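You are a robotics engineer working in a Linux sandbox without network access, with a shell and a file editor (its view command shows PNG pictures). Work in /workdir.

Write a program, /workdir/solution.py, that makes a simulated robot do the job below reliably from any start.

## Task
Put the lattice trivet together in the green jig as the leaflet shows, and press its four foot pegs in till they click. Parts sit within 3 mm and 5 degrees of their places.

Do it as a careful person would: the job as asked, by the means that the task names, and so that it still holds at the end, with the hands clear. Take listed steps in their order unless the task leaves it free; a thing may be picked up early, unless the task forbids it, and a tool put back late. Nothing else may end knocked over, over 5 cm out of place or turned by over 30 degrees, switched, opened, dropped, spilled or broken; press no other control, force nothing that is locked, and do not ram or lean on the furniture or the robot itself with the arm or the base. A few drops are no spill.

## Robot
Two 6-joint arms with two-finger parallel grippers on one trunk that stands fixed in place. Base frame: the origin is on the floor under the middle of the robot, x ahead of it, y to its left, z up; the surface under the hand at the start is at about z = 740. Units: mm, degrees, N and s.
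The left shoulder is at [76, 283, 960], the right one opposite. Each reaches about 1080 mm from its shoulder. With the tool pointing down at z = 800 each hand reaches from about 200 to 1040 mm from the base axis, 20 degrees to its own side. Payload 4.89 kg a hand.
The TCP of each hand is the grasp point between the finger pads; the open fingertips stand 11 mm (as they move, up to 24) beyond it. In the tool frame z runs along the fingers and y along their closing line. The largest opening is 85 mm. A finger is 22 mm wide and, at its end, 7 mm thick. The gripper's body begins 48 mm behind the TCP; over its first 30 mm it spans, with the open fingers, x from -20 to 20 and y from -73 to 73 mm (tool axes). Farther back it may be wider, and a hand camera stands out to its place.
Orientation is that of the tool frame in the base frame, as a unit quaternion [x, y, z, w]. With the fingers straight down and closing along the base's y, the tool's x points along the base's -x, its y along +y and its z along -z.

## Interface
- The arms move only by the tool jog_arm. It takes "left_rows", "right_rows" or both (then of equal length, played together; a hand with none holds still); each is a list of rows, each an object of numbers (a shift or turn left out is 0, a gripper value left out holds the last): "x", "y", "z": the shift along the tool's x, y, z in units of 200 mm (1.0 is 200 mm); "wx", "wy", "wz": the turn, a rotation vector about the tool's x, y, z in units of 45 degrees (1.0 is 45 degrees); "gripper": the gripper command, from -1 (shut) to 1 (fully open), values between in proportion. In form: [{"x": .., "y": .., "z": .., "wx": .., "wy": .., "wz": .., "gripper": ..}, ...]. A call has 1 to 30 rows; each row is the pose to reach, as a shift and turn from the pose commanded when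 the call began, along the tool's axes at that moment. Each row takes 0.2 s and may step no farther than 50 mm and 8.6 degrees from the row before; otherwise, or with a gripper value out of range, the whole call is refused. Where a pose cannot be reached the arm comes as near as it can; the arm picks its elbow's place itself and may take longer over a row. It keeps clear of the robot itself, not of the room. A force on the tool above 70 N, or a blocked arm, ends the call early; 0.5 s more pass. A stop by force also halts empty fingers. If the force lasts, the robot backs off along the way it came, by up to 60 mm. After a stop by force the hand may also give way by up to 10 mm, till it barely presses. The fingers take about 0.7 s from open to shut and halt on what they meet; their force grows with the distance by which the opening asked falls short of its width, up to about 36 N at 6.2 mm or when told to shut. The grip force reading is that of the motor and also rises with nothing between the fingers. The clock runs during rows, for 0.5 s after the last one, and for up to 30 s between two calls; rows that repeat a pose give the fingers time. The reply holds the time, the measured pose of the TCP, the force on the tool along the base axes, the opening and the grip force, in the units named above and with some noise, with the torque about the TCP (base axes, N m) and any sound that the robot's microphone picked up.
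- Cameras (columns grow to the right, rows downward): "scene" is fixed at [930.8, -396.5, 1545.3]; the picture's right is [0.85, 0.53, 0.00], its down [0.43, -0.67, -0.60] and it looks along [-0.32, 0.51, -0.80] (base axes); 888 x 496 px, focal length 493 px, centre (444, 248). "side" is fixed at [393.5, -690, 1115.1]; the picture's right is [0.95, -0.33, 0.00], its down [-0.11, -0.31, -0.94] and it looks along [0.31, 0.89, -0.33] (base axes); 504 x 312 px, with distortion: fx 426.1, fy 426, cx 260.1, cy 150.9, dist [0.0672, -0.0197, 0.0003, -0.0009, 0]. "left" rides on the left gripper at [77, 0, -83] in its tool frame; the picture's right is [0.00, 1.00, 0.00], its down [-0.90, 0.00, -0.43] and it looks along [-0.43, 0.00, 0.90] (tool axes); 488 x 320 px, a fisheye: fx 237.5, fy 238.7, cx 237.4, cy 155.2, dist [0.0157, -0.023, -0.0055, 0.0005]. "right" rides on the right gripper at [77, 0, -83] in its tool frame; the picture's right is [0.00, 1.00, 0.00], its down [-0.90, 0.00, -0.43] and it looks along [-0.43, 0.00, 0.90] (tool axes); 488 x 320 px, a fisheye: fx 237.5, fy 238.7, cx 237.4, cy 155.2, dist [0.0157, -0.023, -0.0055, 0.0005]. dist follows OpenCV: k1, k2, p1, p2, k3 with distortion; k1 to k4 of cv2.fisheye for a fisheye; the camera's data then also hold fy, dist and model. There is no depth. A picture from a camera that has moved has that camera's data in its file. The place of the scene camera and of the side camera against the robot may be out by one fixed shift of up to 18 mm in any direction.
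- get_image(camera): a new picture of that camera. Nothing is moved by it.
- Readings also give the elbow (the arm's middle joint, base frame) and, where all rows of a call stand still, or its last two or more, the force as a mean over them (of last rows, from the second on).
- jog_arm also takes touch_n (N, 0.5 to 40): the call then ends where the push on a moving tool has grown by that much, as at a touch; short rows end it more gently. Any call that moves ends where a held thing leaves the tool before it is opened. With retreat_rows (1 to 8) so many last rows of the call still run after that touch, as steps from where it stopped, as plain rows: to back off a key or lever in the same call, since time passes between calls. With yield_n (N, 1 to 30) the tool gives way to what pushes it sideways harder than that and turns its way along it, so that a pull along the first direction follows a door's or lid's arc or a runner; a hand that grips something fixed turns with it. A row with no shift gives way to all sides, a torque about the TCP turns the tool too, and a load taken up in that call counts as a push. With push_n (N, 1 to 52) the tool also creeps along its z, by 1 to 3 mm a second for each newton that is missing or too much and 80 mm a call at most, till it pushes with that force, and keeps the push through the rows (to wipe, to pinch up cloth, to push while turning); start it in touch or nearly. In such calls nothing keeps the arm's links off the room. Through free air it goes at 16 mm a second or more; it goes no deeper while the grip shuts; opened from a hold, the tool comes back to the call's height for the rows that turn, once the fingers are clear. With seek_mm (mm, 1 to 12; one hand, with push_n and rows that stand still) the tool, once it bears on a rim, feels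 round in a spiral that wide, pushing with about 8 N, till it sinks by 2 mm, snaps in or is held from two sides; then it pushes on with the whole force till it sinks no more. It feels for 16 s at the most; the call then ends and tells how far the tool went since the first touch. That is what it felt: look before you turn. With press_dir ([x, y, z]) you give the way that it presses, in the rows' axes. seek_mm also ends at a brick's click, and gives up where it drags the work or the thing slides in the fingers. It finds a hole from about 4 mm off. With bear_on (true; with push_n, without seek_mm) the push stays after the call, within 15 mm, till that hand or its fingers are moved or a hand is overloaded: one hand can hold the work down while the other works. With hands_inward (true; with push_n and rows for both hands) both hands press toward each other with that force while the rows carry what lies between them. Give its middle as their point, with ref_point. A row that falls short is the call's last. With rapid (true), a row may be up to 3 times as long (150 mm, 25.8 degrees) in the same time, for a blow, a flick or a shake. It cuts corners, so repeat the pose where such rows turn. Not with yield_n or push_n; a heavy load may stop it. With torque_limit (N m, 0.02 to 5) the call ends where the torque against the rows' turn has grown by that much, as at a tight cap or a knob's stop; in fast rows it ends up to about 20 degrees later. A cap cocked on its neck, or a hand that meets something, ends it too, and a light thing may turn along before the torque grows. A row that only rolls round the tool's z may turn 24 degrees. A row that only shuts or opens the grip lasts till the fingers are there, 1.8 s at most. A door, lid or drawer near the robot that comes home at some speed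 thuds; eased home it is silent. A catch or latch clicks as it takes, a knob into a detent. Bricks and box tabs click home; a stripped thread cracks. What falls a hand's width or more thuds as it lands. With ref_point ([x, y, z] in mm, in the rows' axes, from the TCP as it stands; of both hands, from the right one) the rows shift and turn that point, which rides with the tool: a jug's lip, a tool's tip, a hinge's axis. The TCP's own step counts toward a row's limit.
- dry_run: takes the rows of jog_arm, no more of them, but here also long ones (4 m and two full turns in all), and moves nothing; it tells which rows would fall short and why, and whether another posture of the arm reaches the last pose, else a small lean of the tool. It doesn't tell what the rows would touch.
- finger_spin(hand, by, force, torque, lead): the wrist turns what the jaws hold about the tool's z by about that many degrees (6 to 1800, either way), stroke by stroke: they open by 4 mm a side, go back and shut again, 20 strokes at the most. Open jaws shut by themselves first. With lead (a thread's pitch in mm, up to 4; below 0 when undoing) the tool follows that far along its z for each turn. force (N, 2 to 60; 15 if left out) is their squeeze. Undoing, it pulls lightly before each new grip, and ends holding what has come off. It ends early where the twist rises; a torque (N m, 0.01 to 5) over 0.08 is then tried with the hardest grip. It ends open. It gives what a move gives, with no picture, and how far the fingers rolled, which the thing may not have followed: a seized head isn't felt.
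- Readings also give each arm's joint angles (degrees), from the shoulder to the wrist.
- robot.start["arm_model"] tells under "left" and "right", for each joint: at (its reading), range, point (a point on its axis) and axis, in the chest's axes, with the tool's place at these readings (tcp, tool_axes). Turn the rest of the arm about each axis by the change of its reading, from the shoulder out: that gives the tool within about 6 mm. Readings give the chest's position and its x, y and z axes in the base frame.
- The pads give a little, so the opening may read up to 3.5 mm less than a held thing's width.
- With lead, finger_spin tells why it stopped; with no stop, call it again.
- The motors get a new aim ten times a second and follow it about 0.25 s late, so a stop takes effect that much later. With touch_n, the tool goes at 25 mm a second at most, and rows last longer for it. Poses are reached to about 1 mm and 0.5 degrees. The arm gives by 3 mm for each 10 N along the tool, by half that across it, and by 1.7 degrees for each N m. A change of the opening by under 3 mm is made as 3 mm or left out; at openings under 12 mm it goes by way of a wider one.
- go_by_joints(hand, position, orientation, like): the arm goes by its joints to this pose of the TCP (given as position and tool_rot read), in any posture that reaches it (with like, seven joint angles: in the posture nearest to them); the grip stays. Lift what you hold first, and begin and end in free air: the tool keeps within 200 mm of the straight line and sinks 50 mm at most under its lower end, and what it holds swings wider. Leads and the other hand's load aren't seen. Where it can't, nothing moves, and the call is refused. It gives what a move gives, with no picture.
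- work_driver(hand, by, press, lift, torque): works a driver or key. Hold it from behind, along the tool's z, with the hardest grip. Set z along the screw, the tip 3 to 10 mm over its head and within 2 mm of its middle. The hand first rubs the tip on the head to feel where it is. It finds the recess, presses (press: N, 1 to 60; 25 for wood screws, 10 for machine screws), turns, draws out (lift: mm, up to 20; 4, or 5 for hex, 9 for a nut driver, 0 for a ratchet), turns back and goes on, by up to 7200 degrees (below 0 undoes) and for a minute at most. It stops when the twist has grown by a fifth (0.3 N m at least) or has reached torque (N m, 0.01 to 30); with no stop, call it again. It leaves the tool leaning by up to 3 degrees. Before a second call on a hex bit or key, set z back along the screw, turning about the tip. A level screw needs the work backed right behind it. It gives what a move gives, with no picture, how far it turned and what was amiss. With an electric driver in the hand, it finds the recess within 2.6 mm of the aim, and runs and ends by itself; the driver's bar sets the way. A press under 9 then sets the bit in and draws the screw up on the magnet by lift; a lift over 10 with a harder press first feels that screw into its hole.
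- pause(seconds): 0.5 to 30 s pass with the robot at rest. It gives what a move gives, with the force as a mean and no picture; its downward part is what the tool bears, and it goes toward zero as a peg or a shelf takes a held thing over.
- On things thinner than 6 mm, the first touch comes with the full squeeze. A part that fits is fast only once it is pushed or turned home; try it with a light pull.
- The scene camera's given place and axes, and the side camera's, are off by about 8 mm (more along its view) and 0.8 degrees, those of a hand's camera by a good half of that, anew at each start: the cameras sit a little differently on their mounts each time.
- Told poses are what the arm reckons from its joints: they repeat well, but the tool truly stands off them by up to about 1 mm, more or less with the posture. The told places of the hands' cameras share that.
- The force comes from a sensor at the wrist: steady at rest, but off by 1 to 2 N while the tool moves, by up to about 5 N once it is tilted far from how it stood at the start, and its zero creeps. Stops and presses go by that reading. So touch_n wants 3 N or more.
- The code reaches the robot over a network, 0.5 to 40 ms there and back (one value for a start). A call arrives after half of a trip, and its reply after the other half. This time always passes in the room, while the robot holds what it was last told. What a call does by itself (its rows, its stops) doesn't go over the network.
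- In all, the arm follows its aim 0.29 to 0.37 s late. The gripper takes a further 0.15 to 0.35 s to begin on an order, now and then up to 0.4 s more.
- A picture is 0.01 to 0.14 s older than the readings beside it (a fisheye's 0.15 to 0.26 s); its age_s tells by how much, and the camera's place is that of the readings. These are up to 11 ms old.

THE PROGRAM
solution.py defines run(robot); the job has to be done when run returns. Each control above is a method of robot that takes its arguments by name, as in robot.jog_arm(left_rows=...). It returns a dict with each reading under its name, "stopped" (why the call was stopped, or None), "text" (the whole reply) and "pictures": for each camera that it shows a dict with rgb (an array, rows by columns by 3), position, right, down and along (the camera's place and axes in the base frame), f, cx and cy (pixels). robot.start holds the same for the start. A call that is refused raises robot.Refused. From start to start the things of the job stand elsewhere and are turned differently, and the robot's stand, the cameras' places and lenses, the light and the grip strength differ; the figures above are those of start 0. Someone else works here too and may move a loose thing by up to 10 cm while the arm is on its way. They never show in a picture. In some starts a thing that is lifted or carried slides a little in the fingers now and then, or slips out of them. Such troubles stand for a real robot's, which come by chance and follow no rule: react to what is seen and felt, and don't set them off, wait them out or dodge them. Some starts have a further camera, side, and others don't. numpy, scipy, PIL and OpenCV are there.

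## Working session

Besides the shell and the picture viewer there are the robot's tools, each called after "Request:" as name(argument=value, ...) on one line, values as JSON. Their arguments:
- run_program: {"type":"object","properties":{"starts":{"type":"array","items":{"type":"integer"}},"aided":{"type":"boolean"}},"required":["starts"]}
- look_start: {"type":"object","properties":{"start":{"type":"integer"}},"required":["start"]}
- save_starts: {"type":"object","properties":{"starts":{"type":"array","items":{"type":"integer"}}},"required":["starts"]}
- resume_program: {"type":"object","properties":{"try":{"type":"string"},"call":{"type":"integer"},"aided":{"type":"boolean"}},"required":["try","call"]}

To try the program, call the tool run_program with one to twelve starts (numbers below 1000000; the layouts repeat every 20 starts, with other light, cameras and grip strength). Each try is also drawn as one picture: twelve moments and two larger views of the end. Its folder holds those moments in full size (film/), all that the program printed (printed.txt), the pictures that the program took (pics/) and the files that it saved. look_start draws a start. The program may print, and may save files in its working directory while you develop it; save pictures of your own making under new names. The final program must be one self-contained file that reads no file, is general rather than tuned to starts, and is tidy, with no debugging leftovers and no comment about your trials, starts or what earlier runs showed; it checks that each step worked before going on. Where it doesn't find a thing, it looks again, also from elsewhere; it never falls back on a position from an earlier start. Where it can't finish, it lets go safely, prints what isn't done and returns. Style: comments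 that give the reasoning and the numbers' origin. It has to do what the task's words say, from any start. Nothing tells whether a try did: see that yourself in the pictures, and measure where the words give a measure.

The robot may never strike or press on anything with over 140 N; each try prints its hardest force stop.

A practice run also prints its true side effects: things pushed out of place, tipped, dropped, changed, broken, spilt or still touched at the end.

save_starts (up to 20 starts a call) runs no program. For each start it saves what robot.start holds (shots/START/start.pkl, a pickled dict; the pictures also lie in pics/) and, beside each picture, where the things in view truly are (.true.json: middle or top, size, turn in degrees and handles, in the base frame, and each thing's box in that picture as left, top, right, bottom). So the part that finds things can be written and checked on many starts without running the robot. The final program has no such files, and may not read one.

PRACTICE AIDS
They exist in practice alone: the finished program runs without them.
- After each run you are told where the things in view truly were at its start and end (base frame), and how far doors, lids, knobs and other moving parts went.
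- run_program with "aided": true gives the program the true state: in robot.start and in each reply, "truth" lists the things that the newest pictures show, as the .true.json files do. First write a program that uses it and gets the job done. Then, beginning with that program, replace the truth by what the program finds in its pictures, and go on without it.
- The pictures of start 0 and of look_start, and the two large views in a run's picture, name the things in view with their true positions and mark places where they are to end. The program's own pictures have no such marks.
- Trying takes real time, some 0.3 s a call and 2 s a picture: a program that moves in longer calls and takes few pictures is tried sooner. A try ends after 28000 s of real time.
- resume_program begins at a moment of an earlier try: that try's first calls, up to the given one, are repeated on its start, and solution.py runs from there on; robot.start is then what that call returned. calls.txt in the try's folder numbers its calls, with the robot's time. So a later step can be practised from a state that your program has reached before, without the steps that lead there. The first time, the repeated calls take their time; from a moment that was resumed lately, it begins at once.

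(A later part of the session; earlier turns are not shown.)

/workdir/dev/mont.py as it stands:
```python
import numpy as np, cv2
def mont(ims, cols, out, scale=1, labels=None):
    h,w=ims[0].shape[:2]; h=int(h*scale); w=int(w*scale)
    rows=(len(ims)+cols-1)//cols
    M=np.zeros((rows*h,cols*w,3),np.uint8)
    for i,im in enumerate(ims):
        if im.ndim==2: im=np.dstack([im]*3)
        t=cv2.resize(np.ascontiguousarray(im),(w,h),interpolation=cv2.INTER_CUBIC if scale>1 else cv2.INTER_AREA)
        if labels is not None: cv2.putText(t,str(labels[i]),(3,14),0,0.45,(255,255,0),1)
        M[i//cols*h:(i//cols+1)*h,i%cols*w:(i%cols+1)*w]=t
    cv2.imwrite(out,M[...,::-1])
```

```bash
cd /workdir; cat src/b_vision.py
```

```text
# -------------------------------------------------------------------- seeing

MASKED, NOBODY = 62, 63         # owners of a drawn pixel that are no part's index


class View:
    """One picture and the camera that took it."""

    ray_tables = {}

    def __init__(self, picture):
        self.rgb = np.asarray(picture['rgb'], np.float32)
        u, _, vt = np.linalg.svd(np.array([picture[k] for k in ('right', 'down', 'along')], float).T)
        self.told = self.pose = Pose(picture['position'], u @ vt)
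        self.focal = np.array([picture['f'], picture.get('fy', picture['f'])])
        self.centre = np.array([picture['cx'], picture['cy']])
        # The lens, as a table of the picture's radius for each angle off its axis.
        k = np.r_[picture.get('dist', []), np.zeros(5)]
        self.angles = a = np.radians(np.linspace(0, 75, 1500))
        if picture.get('model') == 'fisheye':
            radii = a * np.polyval(np.r_[k[3::-1], 1], a * a)
        else:
            radii = np.tan(a) * np.polyval([k[4], k[1], k[0], 1], np.tan(a) ** 2)
        self.radii = np.maximum.accumulate(radii)
        # Four jittered rays a pixel, so that drawn edges move by less than a pixel.
        lens = self.rgb.shape, *self.focal, *self.centre, *k
        if lens not in self.ray_tables:
            h, w = self.rgb.shape[:2]
            uv = np.dstack(np.meshgrid(np.arange(2 * w), np.arange(2 * h))) / 2 - 0.25
            uv += np.random.default_rng(0).uniform(-0.25, 0.25, uv.shape)
            self.ray_tables[lens] = self.rays(uv).astype(np.float32)
        self.fine_rays = self.ray_tables[lens]
        self.hand = []

    def project(self, points):
        q = (np.asarray(points, float) - self.pose.p) @ self.pose.R
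        r = np.maximum(np.hypot(q[..., 0], q[..., 1]), 1e-9)
        radius = np.interp(np.arctan2(r, q[..., 2]), self.angles, self.radii, right=10)
        return q[..., :2] * (radius / r)[..., None] * self.focal + self.centre

    def rays(self, uv):
        m = (uv - self.centre) / self.focal
        r = np.maximum(np.linalg.norm(m, axis=-1), 1e-9)
        a = np.interp(r, self.radii, self.angles)
        return np.concatenate([m * (np.sin(a) / r)[..., None], np.cos(a)[..., None]], -1)

    def lit(self):
        """The pixels inside the lens's image circle, which is dark from 57 degrees on."""
        return self.fine_rays[::2, ::2, 2] > np.cos(np.radians(55))

    def window(self, points, margin):
        """The part of the view round these points, or None where they are outside it."""
        uv, size = self.project(points), self.rgb.shape[1::-1]
        u0, v0 = np.clip(uv.min(0) - margin, 0, size).astype(int)
        u1, v1 = np.clip(uv.max(0) + margin, 0, size).astype(int)
        if min(u1 - u0, v1 - v0) < margin:
            return None
        cut = copy.copy(self)
        cut.rgb, cut.centre = self.rgb[v0:v1, u0:u1], self.centre - (u0, v0)
        cut.fine_rays = self.fine_rays[2 * v0:2 * v1, 2 * u0:2 * u1]
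        return cut


def sample(image, uv, outside=None):
    uv = uv.astype(np.float32)
    border = cv2.BORDER_REPLICATE if outside is None else cv2.BORDER_CONSTANT
    return cv2.remap(image, uv[..., 0], uv[..., 1], cv2.INTER_LINEAR,
                     borderMode=border, borderValue=[outside or 0] * 3)


def hit(solid, eye, rays):
    """Where rays enter a solid: how far, whether at all, and through which axis's face."""
    with np.errstate(divide='ignore', invalid='ignore'):
        slabs = [(np.float32(lo - e) / d, np.float32(hi - e) / d)
                 for lo, hi, e, d in zip(solid.lo, solid.hi, eye, rays)]
        near, far = [np.minimum(*t) for t in slabs], [np.maximum(*t) for t in slabs]
        if solid.cylinder:
            a, b = rays[0] ** 2 + rays[1] ** 2, eye[0] * rays[0] + eye[1] * rays[1]
            root = np.sqrt(b * b - a * (eye[0] ** 2 + eye[1] ** 2 - solid.hi[0] ** 2))
            near[0] = near[1] = (-b - root) / a
            far[0] = far[1] = (-b + root) / a
        t = np.maximum(np.maximum(near[0], near[1]), near[2])
        met = (t < np.minimum(np.minimum(far[0], far[1]), far[2])) & (t > 0)
    return t, met, np.where(t == near[2], 2, np.where(t == near[1], 1, 0))


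def draw(view, parts):
    """The model as this view should show it; at twice the size, its depth and owners."""
    h, w = view.fine_rays.shape[:2]
    depth, owner = np.full((h, w), 2000, np.float32), np.full((h, w), NOBODY, np.int32)
    colour = np.tile(np.float32(COLOURS['board'][0]), (h, w, 1))
    for index, part in enumerate(parts + view.hand):
        camera = part.pose.inv() @ view.pose
        eye = camera.p.astype(np.float32)
        tint, side = COLOURS[part.stuff]
        uv = view.project(part.pose([solid.points for solid in part.solids])) * 2
        starts = np.clip(uv.min(1) - 8, 0, (w, h)).astype(int)
        ends = np.clip(uv.max(1) + 8, 0, (w, h)).astype(int)
        for solid, (u0, v0), (u1, v1) in zip(part.solids, starts, ends):
            if u0 >= u1 or v0 >= v1:
                continue
            area = np.s_[v0:v1, u0:u1]
            rays = cv2.split(cv2.transform(view.fine_rays[area], camera.R))
            t, met, axis = hit(solid, eye, rays)
            met &= t < depth[area]
            t, axis = t[met], axis[met]
            shade = (side + (1 - side) * np.abs(part.pose.R[2]))[axis]
            for x in solid.holes:
                off = np.hypot(eye[0] + t * rays[0][met] - x, eye[1] + t * rays[1][met])
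                shade[(axis == 2) & (off < HOLE)] = 0.6 * side
            depth[area][met], colour[area][met] = t, shade[:, None] * tint
            owner[area][met] = MASKED if solid.masked else index
    return cv2.resize(colour, None, fx=0.5, fy=0.5, interpolation=cv2.INTER_AREA), depth, owner


def usable(view, owner):
    """Pixels that are in the image circle and 4 px clear of the hand and the battens."""
    masked = (owner[::2, ::2] == MASKED).astype(np.uint8)
    return view.lit() & (cv2.dilate(masked, np.ones((9, 9))) == 0)


def points_of(parts):
    return np.vstack([part.pose(solid.points) for part in parts for solid in part.solids])


def match_edges(view, wanted, others, reach):
    """Find the drawn edges of the wanted parts in the picture, within `reach` pixels.

    Gives the number of edge points, and for those found: the point in the room,
    the edge's normal, where it is seen, and which of its sides is the brighter.
    """
    view = view.window(points_of(wanted), reach + 14)
    if view is None:
        return 0, None
    drawn, depth, owner = draw(view, wanted + others)
    drawn = cv2.GaussianBlur(drawn, None, 0.9)              # about the lens's blur
    # An edge belongs to the nearest thing beside it. Depth and owner go into one number for that.
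    nearest = cv2.erode((np.round(depth * 20) * 64 + owner).astype(np.float32), np.ones((5, 5)))
    distance, whose = np.divmod(nearest[::2, ::2].astype(np.int64), 64)
    gx, gy = cv2.Sobel(drawn, -1, 1, 0) / 8, cv2.Sobel(drawn, -1, 0, 1) / 8
    xx, yy, xy = [cv2.blur(g.sum(2), (5, 5)) for g in (gx * gx, gy * gy, gx * gy)]
    power = np.sqrt((gx * gx + gy * gy).sum(2))
    no_corner = np.hypot(xx - yy, 2 * xy) > 0.75 * (xx + yy)
    edge = (power > 6) & no_corner & usable(view, owner) & (whose < len(wanted))
    v, u = np.add(np.nonzero(edge[5:-5, 5:-5]), 5)
    if not len(u):
        return 0, None
    angle = np.arctan2(2 * xy[v, u], xx[v, u] - yy[v, u]) / 2
    uv, normal = np.c_[u, v].astype(float), np.c_[np.cos(angle), np.sin(angle)]
    crest = sample(power, uv[:, None] + normal[:, None] * [[-1], [0], [1]]).argmax(1) == 1
    if not crest.any():
        return 0, None
    u, v, uv, normal = u[crest], v[crest], uv[crest], normal[crest]

    def slopes(image, count):
        """The colour's slope across each edge, in half-pixel steps."""
        line = uv[:, None] + normal[:, None] * (np.arange(-count - 1, count + 2) / 2)[:, None]
        along = normal[:, None, ::-1] * (1, -1)
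        profile = sum(sample(image, line + step * along) for step in (-1, 0, 1)) / 3
        return profile[:, 2:] - profile[:, :-2]

    # Slide the drawn slope, dimmed to the light at that spot, along the one that is seen.
    half, steps = 6, 2 * reach
    light = cv2.GaussianBlur(view.rgb.sum(2), None, 7) / cv2.GaussianBlur(drawn.sum(2), None, 7)
    model = slopes(drawn, half) * light[v, u, None, None].clip(0.15, 2)
    seen = np.lib.stride_tricks.sliding_window_view(slopes(view.rgb, half + steps), 2 * half + 1, 1)
    taper = np.hanning(2 * half + 3)[1:-1, None].astype(np.float32)
    overlap = np.einsum('nscw,nwc->ns', seen, model * taper)
    size = np.sqrt((model * model * taper).sum((1, 2)))[:, None] + 1e-6
    energy = np.einsum('nscw,w->ns', seen * seen, taper[:, 0])
    likeness = overlap / size / np.sqrt(energy + (0.15 * size) ** 2)
    rank = likeness * (overlap / size ** 2).clip(1e-3, 1) ** 0.25       # faint edges count less
    best, each = rank[:, 1:-1].argmax(1) + 1, np.arange(len(uv))
    before, peak, after = (rank[each, best + step] for step in (-1, 0, 1))
    fine = np.clip((before - after) / np.minimum(2 * (before - 2 * peak + after), -1e-9), -1, 1)
    found = (likeness[each, best] > 0.6) & (peak >= before) & (peak >= after)
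    points = view.pose(view.rays(uv) * distance[v, u, None] / 20)
    goal = uv + normal * ((best - steps + fine) / 2)[:, None]
    brighter = np.tanh(model[:, half].sum(1) / 10)
    return len(uv), (view, points[found], normal[found], goal[found], brighter[found])


def fit(views, scene, part, sigma, reaches=(6, 3, 2), riders=()):
    """Move a part, and those riding on it, until their edges lie on the pictures'.

    `sigma` says how far it may be off now: three shifts and three turns along its
    own axes. Gives the share of the edge points that end within 0.8 px.
    """
    wanted = [part, *riders]
    others = [other for other in scene if other not in wanted]
    start = part.pose
    seats = [start.inv() @ each.pose for each in wanted]
    # The seventh unknown is how far bright bleeds into dark, in pixels.
    sigma, x = np.r_[np.maximum(sigma, 1e-3), 0.3], np.zeros(7)
    for reach in reaches:
        counts, matches = zip(*[match_edges(view, wanted, others, reach) for view in views])
        edges = [(view, part.pose.inv()(points), *rest)
                 for view, points, *rest in filter(None, matches)]
        if sum(len(edge[1]) for edge in edges) < 8:
            return 0.0

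        def misses(x):
            pose = start.nudged(x[:6])
            return np.concatenate([((view.project(pose(points)) - goal) * normal).sum(1) - x[6] * brighter
                                   for view, points, normal, goal, brighter in edges])

        for scale in reach / np.array([2, 4, 6, 6]):        # ever stricter with strays
            miss = misses(x)
            slope = np.array([(misses(x + step) - miss) / 0.01 for step in np.eye(7) * 0.01])
            weight = 1 / (1 + (miss / scale) ** 2) / 1.5 ** 2       # 1.5 px: neighbours err alike
            x -= np.linalg.solve(slope * weight @ slope.T + np.diag(sigma ** -2),
                                 slope @ (weight * miss) + x / sigma ** 2)
        for each, seat in zip(wanted, seats):
            each.pose = start.nudged(x[:6]) @ seat
    return float((np.abs(misses(x)) < 0.8).sum() / sum(counts))


def looks_like(rgb, stuff):
    """From -1 (surely not) to 1, for each pixel.

    Colours are compared with the board's, as logarithms of ratios, which shadows
    change little. Each limit lies midway between the kit's materials and is
    divided by their spread.
    """
    log = np.log(cv2.GaussianBlur(rgb, None, 0.8) + 1) - np.log(np.float32(COLOURS['board'][0]))
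    light = log[..., 1]
    red, blue = log[..., 0] - light, log[..., 2] - light
    tests = {'jig': ((-0.25 - red) / 0.08, (0.33 - blue) / 0.08, (light + 1.8) / 0.3),
             'walnut': ((red + 0.4 * blue - 0.06) / 0.04, (-0.4 - light) / 0.2),
             'maple': ((blue - red - 0.19) / 0.06, (red + 0.36) / 0.05, light / 0.15),
             'peg': ((0.45 * light - blue - 0.13) / 0.1, (red - 0.07) / 0.04)}[stuff]
    return np.clip(np.min(tests, axis=0), -1, 1)


def unexplained(view, scene, stuff):
    """Like `looks_like`, but 0 where the view is blocked or the model has that stuff."""
    drawn, _, owner = draw(view, scene)
    theirs = np.isin(owner[::2, ::2], [i for i, part in enumerate(scene) if part.stuff == stuff])
    known = cv2.dilate(theirs.astype(np.uint8), np.ones((5, 5))) > 0
    seen = looks_like(view.rgb, stuff)
    return np.where(known, np.minimum(seen, 0), seen) * usable(view, owner)


def spots(views, scene, stuff, levels, middle, half):
    """Where the views show something of that stuff and size which the model lacks.

    The views are laid onto level planes, where they agree only at the thing's own
    height, and searched with its footprint. Gives the scores (1 is a perfect
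    match) and poses of its top face, best first.
    """
    size, rim, yaws, cell = {'jig': ((JIG, JIG), 20, range(-45, 45, 3), 4.0),
                             'peg': ((12, 12), 10, (0,), 2.0)}.get(
        stuff, ((LENGTH, WIDTH), 10, range(-90, 90, 3), 2.0))
    x, y = np.meshgrid(*[np.arange(m - h, m + h, cell) for m, h in zip(middle, half)])
    maps = [unexplained(view, scene, stuff).astype(np.float32) for view in views]
    span = np.ceil((np.hypot(*size) / 2 + rim) / cell)
    near = np.dstack(np.meshgrid(*[np.arange(-span, span + 1) * cell] * 2))
    best, where = np.full(x.shape, -1.0), np.zeros((*x.shape, 2))
    for z in levels:
        plane = np.dstack([x, y, np.full_like(x, z)])
        laid = [sample(m, view.project(plane), outside=0) for m, view in zip(maps, views)]
        plan = np.sum(laid, axis=0) / np.maximum(np.count_nonzero(laid, axis=0), 1)
        for yaw in yaws:
            beyond = (np.abs(near @ turn(z=yaw)[:2, :2]) - np.divide(size, 2)).max(2)
            inside, round_it = beyond <= 0, (beyond > 3) & (beyond <= 3 + rim)
            kernel = (2 * inside / inside.sum() - round_it / round_it.sum()) / 3
            score = cv2.filter2D(plan.astype(np.float32), -1, kernel, borderType=cv2.BORDER_CONSTANT)
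            where[score > best] = z, yaw
            best = np.maximum(best, score)
    found = []
    while len(found) < 8 and best.max() > 0.1:
        at = np.unravel_index(best.argmax(), best.shape)
        pose = Pose((x[at], y[at], where[at][0]), turn(z=where[at][1]))
        found.append((best[at], pose))
        local = pose.inv()(np.dstack([x, y, np.zeros_like(x)]))[..., :2]
        best[(np.abs(local) < np.add(size, (0, 4)) * 0.75 + 6).all(2)] = -1
    return found


def agreement(views, scene, part):
    """How much of the part's colour the pictures show where it is drawn, less how much they don't.

    Gives that as an area in square mm, and as a share of its drawn area.
    """
    others = [other for other in scene if other is not part]
    total = area = 0.0
    for view in views:
        view = view.window(points_of([part]), 10)
        if view is not None:
            drawn, depth, owner = draw(view, [part] + others)
            mine = cv2.resize((owner == 0) * depth ** 2, None, fx=0.5, fy=0.5, interpolation=cv2.INTER_AREA)
            weight = mine / view.focal.prod() * usable(view, owner) * looks_like(drawn, part.stuff).clip(0)
            total += (weight * looks_like(view.rgb, part.stuff)).sum()
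            area += weight.sum()
    return total / len(views), total / max(area, 1.0)


def hole_contrast(views, scene, slat):
    """How much darker the slat is where its holes would be than round them, as a logarithm."""
    others = [other for other in scene if other is not slat]
    face = 0 if slat.stuff == 'walnut' else HEIGHT / 2      # a walnut's holes are in its notches
    ring = np.array([turn(z=a)[:, 0] for a in range(0, 360, 15)])
    discs = np.array([np.vstack([ring * r for r in radii]) for radii in ((1.5, 3), (6.2, 7.5))])
    contrasts, weights = [0.0], [1e-9]
    for view, x in itertools.product(views, LINES[[0, 3]]):
        points = slat.pose(discs + (x, 0, face))
        cut = view.window(points.reshape(-1, 3), 8)
        if cut is None:
            continue
        _, depth, owner = draw(cut, [slat] + others)
        uv, distance = cut.project(points), np.linalg.norm(points - cut.pose.p, axis=2)
        clear = (sample(usable(cut, owner).astype(np.float32), uv, outside=0) > 0.9) & (
            np.abs(sample(depth, uv * 2 + 0.5) - distance) < 2)
        if clear.mean(1).min() > 0.5:
            inner, outer = (np.log(row[ok] + 2).mean() for row, ok in zip(sample(cut.rgb.mean(2), uv), clear))
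            contrasts.append(outer - inner)
            weights.append(distance.mean() ** -4)           # near views resolve it much better
    return float(np.average(contrasts, weights=weights))
```

```bash
cd /workdir; cat src/c_arm.py
```

```text
# -------------------------------------------------------------------- moving

class Trouble(Exception):
    """A step failed in a way that another try may mend."""


class Arm:
    """One arm with its gripper and camera. `load` is the part it holds, at `held` in its frame."""

    def __init__(self, robot, side):
        self.robot, self.side = robot, side
        self.read(robot.start)
        self.load = self.held = None
        self.mount = np.zeros(6)        # the camera's true pose in its told one
        self.gain = np.ones(3)          # its white balance
        # Rows count from the commanded pose, which is never told, and the joints stick
        # about 0.5 mm off it. So it is reckoned here, and corrected by a running mean.
        self.aim, self.readings = self.pose, np.ones(6)
        model = robot.start['arm_model'][side]
        chest = Pose(robot.start['chest position'], np.transpose(robot.start['chest axes']))
        real = [i for i, axis in enumerate(model['axis']) if np.any(axis)]
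        self.home, self.ranges = np.array(model['at'])[real], np.array(model['range'])[real]
        self.axes = np.array(model['axis'])[real] @ chest.R.T
        self.pivots = chest(model['point'])[real]
        self.home_tool = chest @ Pose(model['tcp'], np.transpose(model['tool_axes']))

    def read(self, reply):
        self.pose = Pose(reply[self.side + '_position'],
                         Rotation.from_quat(reply[self.side + '_tool_rot']).as_matrix())
        self.gap = reply[self.side + '_finger_gap']
        self.reply = reply  #DBG

    def reaches(self, goal):
        """Whether the arm gets there in its first posture, with room in every joint."""
        if abs(angles_of(goal.R)[0]) > 135:
            return False
        joints = self.home.astype(float)
        for aim in between(self.home_tool, goal, (0.25, 0.5, 0.75, 1, 1, 1, 1)):
            link, axes, pivots = Pose(), [], []
            for axis, pivot, angle in zip(self.axes, self.pivots, joints - self.home):
                axes.append(link.R @ axis)
                pivots.append(link(pivot))
                R = turn(*axis * angle)
                link = link @ Pose(pivot - R @ pivot, R)
            tool = link @ self.home_tool
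            # Turns are weighed by the 300 mm from the wrist to the fingers.
            miss = np.r_[aim.p - tool.p, 300 * np.radians(turn_of(aim.R @ tool.R.T))]
            slope = np.c_[np.cross(axes, tool.p - pivots), 300 * np.array(axes)]
            joints += np.degrees(np.linalg.solve(slope @ slope.T + 100 * np.eye(6), slope @ miss))
        room = np.minimum(joints - self.ranges[:, 0], self.ranges[:, 1] - joints)
        # A straight elbow (third joint) or a straight wrist (fifth) makes the arm sluggish.
        return (np.linalg.norm(miss) < 2 and room.min() > 6 and joints[2] > 22
                and 25 < abs(joints[4]) < 155)

    def play(self, poses, gap=None, touching=False, **options):
        """Go through these poses, one a row. Gives False where a touch ended that early."""
        for first in range(0, len(poses), 30):
            chunk = poses[first:first + 30]
            units = [200] * 3 + [45] * 3
            rows = [dict(zip(('x', 'y', 'z', 'wx', 'wy', 'wz'),
                             ((self.aim.inv() @ pose).vector() / units).tolist())) for pose in chunk]
            if gap is not None:
                rows[0]['gripper'] = gap / 42.5 - 1
            reply = self.robot.jog_arm(**{self.side + '_rows': rows}, **options)
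            self.read(reply)
            self.heard = str(reply.get('heard') or '')
            stopped = reply['stopped']
            self.reckon(chunk, stopped, touching, options)
            if self.load and (self.gap < 10 or 'left the tool' in (stopped or '')):
                name, self.load.pose = self.load.name, self.pose @ self.held
                self.load = None
                raise Trouble(f'the {name} slipped out of the fingers')
            if stopped and not options:
                raise Trouble(f'the arm was {stopped}')
            if stopped:
                return False
        return True

    def reckon(self, poses, stopped, touching, options):
        """Work out the commanded pose after a call."""
        if stopped and ('now the measured' in stopped or not options) or 'seek_mm' in options:
            self.aim, self.readings = self.pose, np.zeros(6)
        elif stopped or 'push_n' in options:                # those moves go straight down
            nearest = min(poses[::-1], key=lambda pose: np.linalg.norm(pose.p - self.pose.p))
            last = nearest if stopped else poses[-1]
            self.aim, self.readings[2] = last.raised(self.pose.p[2] - last.p[2]), 0
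        elif touching:
            self.aim = poses[-1]
        else:
            aim = poses[-1]
            off = np.r_[self.pose.p - aim.p, turn_of(self.pose.R @ aim.R.T)]
            self.readings = np.minimum(self.readings + 1, 8)
            self.readings[np.abs(off) > 2.5] = 1            # too far for sticking joints
            off /= self.readings
            self.aim = Pose(aim.p + off[:3], turn(*off[3:]) @ aim.R)

    def go(self, *goals, step=35.0, settle=1, **options):
        """Go straight from goal to goal, `step` mm and at most 7 degrees a row."""
        path = [self.aim]
        for goal in goals:
            far = np.linalg.norm(goal.p - path[-1].p) / step
            round_ = np.linalg.norm(angles_of(goal.R) - angles_of(path[-1].R)) / 7
            count = int(np.ceil(max(far, round_, 1)))
            path += between(path[-1], goal, np.arange(1, count + 1) / count)
        return self.play(path[1:] + path[-1:] * settle, **options)

    def feel(self, goal, force, step=1.5):
        """Creep toward a pose till the push has grown by `force`. Gives whether it did."""
        return not self.go(goal, step=step, settle=0, touching=True, touch_n=force)

    def grip(self, gap):
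        self.play([self.aim], gap=gap, touching=True)

    def look(self):
        reply = self.robot.get_image(camera=self.side)
        view = View(reply['pictures'][self.side])
        view.pose = view.told.nudged(self.mount)
        view.hand = [Hand(self.pose, self.gap)]
        view.truth = reply.get('truth'); view.picture = reply['pictures'][self.side]; view.gap = self.gap  #DBG
        if self.load:
            self.load.pose = self.pose @ self.held
        return view


class Floor:
    """How high the model stands at each spot, in 1 mm cells, grown sideways by `margin`."""

    HALF = 700

    def __init__(self, jig, parts, margin=0):
        self.jig, self.board = jig.pose, jig.pose.p[2] - JIG_HEIGHT
        self.corner = jig.pose.p[:2] - self.HALF
        self.map = np.full((2 * self.HALF,) * 2, self.board - BOARD_HEIGHT, np.float32)
        bodies = [jig.pose(grid(BOARD_X, BOARD_Y, [-JIG_HEIGHT]))]
        bodies += [part.pose(solid.corners) for part in parts for solid in part.solids]
        for body in sorted(bodies, key=lambda corners: corners[:, 2].max()):
            hull = cv2.convexHull(np.round(body[:, :2] - self.corner).astype(np.int32))
            cv2.fillConvexPoly(self.map, hull, float(body[:, 2].max()))
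        self.map = cv2.dilate(self.map, np.ones((2 * margin + 1,) * 2, np.uint8))

    def __call__(self, points):
        cells = np.round(points[..., :2] - self.corner).astype(int).clip(0, 2 * self.HALF - 1)
        # The leaflet leans back behind the board: keep off it with a slope steeper than its own.
        behind = self.jig.inv()(points)[..., 0] - BOARD_X[1] - 18
        return np.maximum(self.map[cells[..., 1], cells[..., 0]], self.board - BOARD_HEIGHT + 2 * behind)

    def clearance(self, points):
        return (points[..., 2] - self(points)).min(-1)
```

```bash
cd /workdir; cat src/d_job.py; cat dev/build.sh; cat dev/exp3.py
```

```text
# ------------------------------------------------------------------- the job

class GiveUp(Exception):
    """The job can't be finished."""


# How far above its seat each kind of part first meets the rim of its place.
ENTRY = {'walnut': GROOVE_DEPTH, 'maple': HEIGHT, 'peg': STEM_LENGTH}
OPEN = 36           # 9 mm of air on each side of a slat, and clear of its neighbours
CLEARANCE = 10      # under a carried part: enough if it sags, and only a short fall


def tilt_of(pose):
    return np.degrees(np.arccos(np.clip(pose.R[2, 2], -1, 1)))


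def roll_of(pose):
    """How far a slat is rolled about its length; 0 is the way up that it is used."""
    return np.degrees(np.arctan2(pose.R[2, 1], pose.R[2, 2]))


def grasps(part):
    """Tool poses in the part's frame that would hold it, the best first.

    `depth` is how far the fingertips reach past the part's origin. Deep, central and
    square is best; leans are for what lies far away or askew.
    """
    options = []
    if part.stuff == 'peg':
        if tilt_of(part.pose) < 15:
            spins, leans = np.arange(0, 360, 30) - part.pose.yaw(), (0, 10, 20)
        else:                               # the jaws close level, across its axis
            up = part.pose.R[2]
            spins = np.degrees(np.arctan2(up[1], up[0])) + np.array([0, 180])
            leans = range(-180, 180, 5)
        for spin, lean, corner, depth in itertools.product(spins, leans, (0, -5, 5), (5, 3.5, 2)):
            frame = Pose(R=turn(z=spin) @ attitude(lean=lean))
            options.append((abs(lean) / 5 + abs(corner) / 5 - depth, frame, corner, depth))
    else:
        roll = roll_of(part.pose)
        # Meet a rolled slat part of the way, from the side that will right it.
        face = 0 if abs(roll) < 65 else 90 * round(roll / 90)
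        square = turn(x=np.clip(roll - face, -20, 20) - roll)
        for spin, lean, along, depth in itertools.product(
                (0, 180), (0, 10, -10, 20), (0, -12, 12, -24, 24, -46, 46, -58, 58), (2, 0, -2, -4)):
            frame = Pose((along, 0, 0), square @ attitude(spin, lean))
            options.append((abs(lean) / 5 + abs(along) / 4 - depth, frame, 0, depth))
    ranked = []
    for cost, frame, corner, depth in options:
        R = part.pose.R @ frame.R
        if R[2, 2] < -np.cos(np.radians(58)):       # any flatter and the hand's body touches
            grasp = frame @ Pose((corner, 0, depth - tip_of(0)))
            ranked.append((cost + abs(angles_of(R)[0]) / 90, grasp))
    return [grasp for _, grasp in sorted(ranked, key=lambda option: option[0])]


def ways_in(part, place):
    """The poses that fill a place: a slat fits either way round, a peg in any."""
    return [place.turned(z=spin) for spin in range(0, 360, 30 if part.stuff == 'peg' else 180)]


class Job:
    def __init__(self, robot):
        self.robot = robot
        self.arms = [Arm(robot, 'left'), Arm(robot, 'right')]
        self.arm = None                 # the one at work; the other is parked
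        self.jig = None
        self.parts, self.racks = [], []

    def run(self):
        self.find_jig()
        for arm in sorted(self.arms, key=lambda arm: arm is not self.arm):
            self.calibrate(arm)
            self.take_stock()
        for step in STEPS:
            self.install(*step)

    # ---- the model

    def scene(self):
        return [self.jig] + self.racks + self.parts if self.jig else []

    def seated(self, stuff=None):
        return [part for part in self.parts if part.place and stuff in (None, part.stuff)]

    def floor(self, without=None, margin=0):
        return Floor(self.jig, [part for part in self.scene() if part is not without], margin)

    def look(self):
        """A picture from the working hand, its colours balanced on the bare board."""
        arm, view = self.arm, self.arm.look()
        if self.jig:
            side = np.arange(120, BOARD_Y[1], 10)
            board = grid(range(-100, 190, 10), np.r_[-side, side], [-JIG_HEIGHT])
            uv = view.project(self.jig.pose(board))[None]
            free = usable(view, draw(view, [])[2]).astype(np.float32)
            colours = sample(view.rgb, uv)[sample(free, uv, outside=0) > 0.9]
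            if len(colours) > 150:
                arm.gain = COLOURS['board'][0] / np.maximum(np.median(colours, axis=0), 10)
        view.rgb = view.rgb * arm.gain.astype(np.float32)
        return view

    # ---- moving the empty hand

    def travel(self, goal, gap=None):
        """Go to a pose over the top of everything on the board."""
        arm = self.arm
        safe = (self.jig.pose.p[2] if self.jig else TABLE + 50) + 80
        over = [pose.raised(max(safe - pose.p[2], 0)) for pose in (arm.aim, goal)]
        if arm.aim.p[2] < safe - 1 and gap is not None and abs(gap - arm.gap) > 3:
            arm.go(over[0], settle=0)       # the fingers change only in free air
        arm.go(*over, goal, gap=gap, settle=2)

    def park(self, arm):
        """Draw an arm back to its own side, where the other can't meet it."""
        side = np.sign(arm.pivots[0, 1])
        spot = Pose((450, 400 * side, TABLE + 240), attitude())
        if np.linalg.norm(arm.aim.p - spot.p) > 10:
            arm.go(arm.aim.raised(max(TABLE + 150 - arm.aim.p[2], 0)), spot)

    def use(self, arm):
        if arm is not self.arm:
            for other in self.arms:
                if other is not arm:
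                    self.park(other)
            self.arm = arm

    def nearest_first(self, *points):
        """The arms, by their distance from these points. A change of arms counts as 60 mm."""
        def distance(arm):
            far = np.linalg.norm(np.array(points)[:, :2] - arm.pivots[0, :2], axis=1).max()
            return far + 60 * (arm is not self.arm)
        return sorted(self.arms, key=distance)

    def view_of(self, point, height, yaw=0, lean=0):
        """Look at a point from the working hand, leaning more if it is far. None if out of reach."""
        for more in (0, 15, 30):
            R = attitude(yaw * (1 - more / 45), lean + more)
            # 25 mm toward the camera keeps the point clear of the fingers in the picture.
            goal = Pose(point - R @ (25, 0, height), R)
            clear = not self.jig or self.floor().clearance(goal(hand_points(85))) > 20
            if clear and self.arm.reaches(goal):
                self.travel(goal, gap=85)
                return self.look()
        return None

    def views_of(self, point, height=130):
        """Three views of a point from different sides, for its height to show."""
        self.use(self.nearest_first(point)[0])
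        views = [self.view_of(point, height, *angles) for angles in ((-70, 15), (0, 0), (70, 15))]
        return [view for view in views if view]

    def sweep(self, first):
        """Views from high over all of the table that the arms reach, those near `first` first."""
        points = grid((450, 620, 790), (-450, -225, 0, 225, 450), [TABLE + 20])
        for point in sorted(points, key=lambda point: np.linalg.norm(point - first)):
            self.use(self.nearest_first(point)[0])
            view = self.view_of(point, 210)
            if view:
                yield point, view

    # ---- finding the jig

    def find_jig(self):
        level = TABLE + BOARD_HEIGHT + JIG_HEIGHT
        middle = np.array([650, 0, level])                  # of the arms' reach
        first = [(middle, [View(picture) for picture in self.robot.start['pictures'].values()])]
        later = ((point, [view]) for point, view in self.sweep(middle))
        for point, views in itertools.chain(first, later):
            for _, pose in spots(views, [], 'jig', [level], point[:2], (450, 650))[:2]:
                self.use(self.nearest_first(pose.p)[0])
                view = self.view_of(pose.p, 150)
                for _, pose in spots([view], [], 'jig', [level], pose.p[:2], (220, 220))[:1] if view else ():
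                    jig = Part('jig', pose)
                    if fit([view], [], jig, (10, 10, 10, 1, 1, 3), (8, 4, 2)) > 0.45:
                        self.jig = jig
                        jig.pose = jig.pose.levelled(jig.pose.p[2])
                        return
        raise GiveUp('the green jig was not found')

    def calibrate(self, arm):
        """Find how the camera sits on the hand, from five views of the empty jig.

        Its told pose is off by some 3 mm and 0.5 degrees. Turned and leaned views
        agree on the jig's place only with that error taken out.
        """
        self.use(arm)
        jig, sights = self.jig, []
        for height, yaw, lean in ((110, 0, 0), (70, 80, 0), (70, -80, 0), (70, 0, 22), (80, 0, -15)):
            view = self.view_of(jig.pose.p, height, yaw, lean)
            if view:
                seen = Part('jig', jig.pose)
                if fit([view], [], seen, (20, 20, 20, 5, 5, 5), (12, 5, 2)) > 0.45:
                    sights.append((view.told, view.pose.inv() @ seen.pose))
        if len(sights) < 3:
            raise GiveUp(f'the {arm.side} camera does not show the jig clearly')
        corners = grid(both(70), both(70), [0])

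        def misses(x):
            true = Pose(x[6:9], turn(z=x[9]))(corners)
            apart = [(told.nudged(x[:6]) @ seen)(corners) - true for told, seen in sights]
            return np.r_[np.ravel(apart), x[:3] / 30, x[3:6] / 5]       # the error is small

        result = least_squares(misses, np.r_[np.zeros(6), jig.pose.p, jig.pose.yaw()], loss='soft_l1', f_scale=0.3)
        arm.mount, arm.level = result.x[:6], result.x[8]
        jig.pose = Pose(result.x[6:9], turn(z=result.x[9]))
        print('calib', arm.side, result.x, len(sights), 'rms %.2f' % np.sqrt(np.mean(result.fun ** 2)))  #DBG


def run(robot):
    Job(robot).run()
#!/bin/bash
# build.sh            -> final solution.py
# build.sh FILE...    -> with #DBG lines and the given harness files appended
cd /workdir
if [ $# -eq 0 ]; then cat src/[a-z]_*.py | grep -v '#DBG$' > solution.py; else cat src/[a-z]_*.py "$@" > solution.py; fi
cat src/[a-z]_*.py > dev/sol.py
python3 -m py_compile solution.py && wc -l solution.py


import pickle
np.set_printoptions(precision=2, suppress=True, linewidth=200)
def pack(v):
    p = dict(v.picture); p['rgb'] = cv2.imencode('.png', np.asarray(p['rgb'], np.uint8))[1]
    return dict(pic=p, pose=(v.pose.p, v.pose.R), hand=(v.hand[0].pose.p, v.hand[0].pose.R), gap=v.gap, truth=v.truth, gain=v.rgb.mean((0, 1)) / np.asarray(v.picture['rgb']).mean((0, 1)))
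def run(robot):
    job = Job(robot); job.find_jig(); print('jig', job.jig.pose.vector())
    out = []
    for arm in sorted(job.arms, key=lambda arm: arm is not job.arm):
        job.calibrate(arm); s = np.sign(arm.pivots[0, 1])
        views = [job.view_of(job.jig.pose((x, s * y, -3)), 150) for x, y in ((-30, 245), (100, 260), (130, 90))]
        out.append(dict(jig=job.jig.pose.vector(), side=s, views=[pack(v) for v in views if v]))
    print([t for t in robot.start['truth'] if 'jig' in t['name']][0]['centre'])
    pickle.dump(out, open('stock.pkl', 'wb'))
```

```bash
cd /workdir; cat dev/exp2.py; cat dev/off.py; cat dev/t8.py
```

```text
import pickle
def battens():
    return [box('hand', *q, (-13, -5)) for s in (-1, 1) for q in (((s*100, s*110), (-70, 70)), ((-70, 70), (s*100, s*110)))]
def run(robot):
    np.set_printoptions(precision=2, suppress=True, linewidth=200)
    L, R = Arm(robot,'left'), Arm(robot,'right'); rng=np.random.default_rng(1)
    T = robot.start['truth']; LOG=[]
    J = np.array([t for t in T if t['name']=='trivet jig'][0]['centre'])+[0,0,6]
    def park(a): a.go(Pose((a.aim.p[0],a.aim.p[1],900),a.aim.R),Pose((450,400 if a is L else -400,980),downward(0)),gap=40)
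    park(R)
    jig=Part(jig_solids(),Pose(J)); calibrate(L,jig); jig.solids=jig.solids+battens()
    done=[]
    def truth(v,name,p):
        c=[t for t in v.truth if t['name']==name]
        if not c: return None
        t=min(c,key=lambda t:np.linalg.norm(t['centre']-p)); return t['centre'],t['yaw'],t['tilt']
    def job(A,name,p,yaw,place,gyaw,lift,dz):
        peg=name=='foot peg'
        s=Part(peg_solids() if peg else slat_solids(name.split()[1],name[0]=='d'),Pose(J+p,turn([0,0,yaw])))
        print('==',name,p)
        A.go(Pose(np.r_[A.aim.p[:2],850],A.aim.R),Pose(np.r_[s.pose.p[:2],850],downward(gyaw)),Pose(s.pose.p+[0,0,dz+35],downward(gyaw)),gap=36,hold=2)
        v=A.look(); tr=truth(v,name,s.pose.p)
        if np.linalg.norm(tr[0][:2]-s.pose.p[:2])>5:
            print('MOVED',tr,s.pose.p); s.pose=Pose(np.r_[tr[0][:2],s.pose.p[2]],turn([0,0,yaw+(tr[1]-yaw+90)%180-90]))
            gyaw+=(tr[1]-yaw+90)%180-90
            A.go(Pose(s.pose.p+[0,0,dz+35],downward(gyaw)),hold=2); v=A.look()
        fit(v,[s],{s:[9,9,.5,.3,.3,0 if peg else 5]}); print('found',s.pose.vec(),'%.2f'%s.support,tr)
        s.pose=Pose(np.r_[s.pose.p[:2],jig.pose.p[2]+p[2]],turn([0,0,s.pose.vec()[5]]))
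        G=Pose(s.pose.p+[0,0,dz],downward(gyaw if peg else gyaw+(s.pose.vec()[5]-gyaw+90)%180-90))
        A.go(G.moved((0,0,25)),G,step=5,touch_n=10); A.grip(0); held=A.pose.inv()@s.pose; print('grip',A.gap,A.reply[A.side+'_gripper_force'],held.p)
        A.go(G.moved((0,0,40)),step=10)
        def goal(base):
            G=min((base@Pose(R=turn([0,0,k]))@held.inv() for k in (0,180)),key=lambda g:abs(turn_of(g.R@DOWN)[2]-(gyaw if 'walnut' in name else 0)))
            tip=held((0,0,-29 if peg else -10)); R_=downward(turn_of(G.R@DOWN)[2])
            return Pose(G(tip)-R_@tip,R_)
        G=goal(jig.pose@place)
        ok=A.go(Pose(np.r_[G.p[:2],A.aim.p[2]],G.R)); 
        if not ok: print('CARRY',A.reply['stopped'],A.gap)
        def survey(tag):
            nonlocal held
            v=A.look(); s.pose=A.pose@held
            before=jig.pose
            fit(v,[jig,s]+done,{jig:[3,3,1,.3,.3,1]},(4,2))
            for d in done: d.pose=jig.pose@before.inv()@d.pose
            near=[d for d in done if d.kind==('maple' if peg else 'walnut') and 'walnut' not in name]
            fit(v,[jig,s]+done,{s:[5,1,2,.5,3,0 if peg else .5],**{d:[.5,.5,.1,.1,.1,.2] for d in near}},(5,2))
            held=A.pose.inv()@s.pose
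            rel=(jig.pose@place).inv()@s.pose
            print('   ',tag,'rel',rel.p,turn_of(rel.R@rel.R)/2,'held',held.p,turn_of(held.R@DOWN),'sup %.2f %.2f bl %.2f'%(jig.support,s.support,s.bleed),truth(v,name,s.pose.p),A.gap)
            if near: print('        ',*[(jig.pose@d.place).inv()(d.pose.p)[:2] for d in near])
            LOG.append(dict(rgb=v.rgb.astype(np.uint8),tag=tag,name=name))
            return near
        for k in range(5):
            A.go(goal(jig.pose@place).moved((0,0,lift+3)),step=5,hold=2); near=survey('hover')
            base=jig.pose@place
            if peg:
                m=min(near,key=lambda d:np.linalg.norm(d.pose.p-base.p)); h=min(m.pose([(69,0,0),(-69,0,0)]),key=lambda q:np.linalg.norm(q-base.p)); base=Pose(np.r_[h[:2],base.p[2]],base.R)
            elif near:
                o=np.array([base.inv().R@(d.pose.p-(jig.pose@d.place).p) for d in near]); o=(o.max(0)+o.min(0))/2; base=base@Pose((o[0],o[1],0))
            G=goal(base)
            A.go(G.moved((0,0,lift+1.5)),G.moved((0,0,-3)),step=1.5,touch_n=6,hold=0)
            dz_=A.pose.p[2]-G.p[2]
            print(k,'touch dz %.2f'%dz_,A.pose.p-G.p,A.reply['stopped'] and A.reply['stopped'][:70])
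            F0=A.force; M0=np.array(A.reply[A.side+'_moment'])
            A.play([A.aim.moved((0,0,-3))]*3,contact=True); dz_=A.pose.p[2]-G.p[2]
            print('   press dz %.2f'%dz_,A.force-F0,np.array(A.reply[A.side+'_moment'])-M0, A.reply['text'].split('time:')[0][:200])
            survey('end')
            if dz_<(8 if peg else .5): break
        if peg:
            for f in (10,15,20,25,32):
                A.play([A.aim]*6,push_n=f); print('  push',f,'dz %.2f'%(A.pose.p[2]-G.p[2]),A.force,[l for l in A.reply['text'].split('\n') if not l.startswith(('left','right','chest','time'))],[k for k in A.reply if not k.startswith(('left','right','chest','time'))])
        A.go(Pose(np.r_[A.aim.p[:2],A.pose.p[2]+.5],A.aim.R),contact=True)
        A.grip(28); A.go(A.aim.moved((0,0,35)),step=10,hold=2)
        s.pose=jig.pose@place; s.place=place; s.kind='peg' if peg else name.split()[1]; done.append(s)
        v=A.look(); fit(v,[jig]+done,{jig:[3,3,1,.3,.3,1],s:[2,2,3,1,2,0 if peg else 1]},(4,2))
        print('   after',((jig.pose@place).inv()@s.pose).vec(),'%.2f'%s.support,truth(v,name,s.pose.p)); s.pose=jig.pose@place
    W=lambda x:Pose((x,0,5.3),turn([0,0,-90])); M=lambda y:Pose((0,y,5.3))
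    job(L,'drilled walnut slat',(-7,245,-3),-88,W(-69),-88,4.7,22)
    job(L,'drilled walnut slat',(49,245,-3),-92,W(69),-92,4.7,22)
    job(L,'plain walnut slat',(-63,245,-3),-89,W(-23),-89,4.7,22)
    job(L,'plain walnut slat',(105,245,-3),-91,W(23),-91,4.7,22)
    park(L); calibrate(R,Part(jig.solids[:-4],jig.pose))
    job(R,'plain maple slat',(-7,-245,-3),-89,M(23),91,20,22)
    job(R,'plain maple slat',(105,-245,-3),-91,M(-23),89,20,22)
    job(R,'drilled maple slat',(-63,-245,-3),-88,M(69),92,20,22)
    job(R,'drilled maple slat',(49,-245,-3),-92,M(-69),88,20,22)
    job(R,'foot peg',(155,-75,16),0,Pose((69,-69,28.3)),0,16,14)
    job(R,'foot peg',(155,-25,16),0,Pose((-69,-69,28.3)),0,16,14)
    park(R)
    job(L,'foot peg',(155,25,16),0,Pose((69,69,28.3)),0,16,14)
    job(L,'foot peg',(155,75,16),0,Pose((-69,69,28.3)),0,16,14)
    park(L)
import sys,pickle,time,glob; sys.path.insert(0,'/workdir/dev')
from sol import *
import sol
from mont import mont
np.set_printoptions(precision=2,suppress=True,linewidth=200)
def unpack(d):
    p=dict(d['pic']); p['rgb']=cv2.imdecode(p['rgb'],1); v=View(p); v.pose=Pose(*d['pose']); v.hand=[Hand(Pose(*d['hand']),d['gap'])]
    v.rgb=v.rgb*d['gain'].astype('f4'); v.truth=d['truth']; return v
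def nearest(views,word,p):
    c=[t for v in views for t in v.truth if word in t['name']]
    return min(c,key=lambda t:np.linalg.norm(np.array(t['centre'])-p)) if c else None
def u8(a): return np.clip(a,0,255).astype('u1')
from off import *
ims=[]
for f in sorted(glob.glob('/workdir/runs/008*/stock.pkl')):
  for d in pickle.load(open(f,'rb')):
    jig=Part('jig',Pose(d['jig'][:3],turn(z=d['jig'][5]))); V=[unpack(v) for v in d['views']]; z=jig.pose.p[2]-13
    out=f[-17:-10]+' %d'%len(V)
    for stuff in ('walnut','maple','peg'):
        t=time.time(); S=spots(V,[jig],stuff,[z+(27 if stuff=='peg' else 20)],jig.pose((42,d['side']*190,0))[:2],(200,260))
        out+='\n   %s %.1fs '%(stuff,time.time()-t)
        for sc,p in S:
            tr=nearest(V,stuff,p.p); out+='%.2f(%d) '%(sc,np.linalg.norm(p.p[:2]-tr['centre'][:2]) if tr else -1)
    print(out)
    if len(ims)<9:
        v=V[1]; ims+=[u8(v.rgb)] if 0 else []
        for v in V[:3] if d['side']>0 and len(ims)==0 or d['side']<0 and len(ims)==3 else V[1:2] if len(ims)>=6 else []:
            e=np.dstack([unexplained(v,[jig],s) for s in ('walnut','peg','maple')]); ims.append(u8(v.rgb*.5+e.clip(0)*200))
mont(ims,3,'/tmp/a.png',.9)
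```

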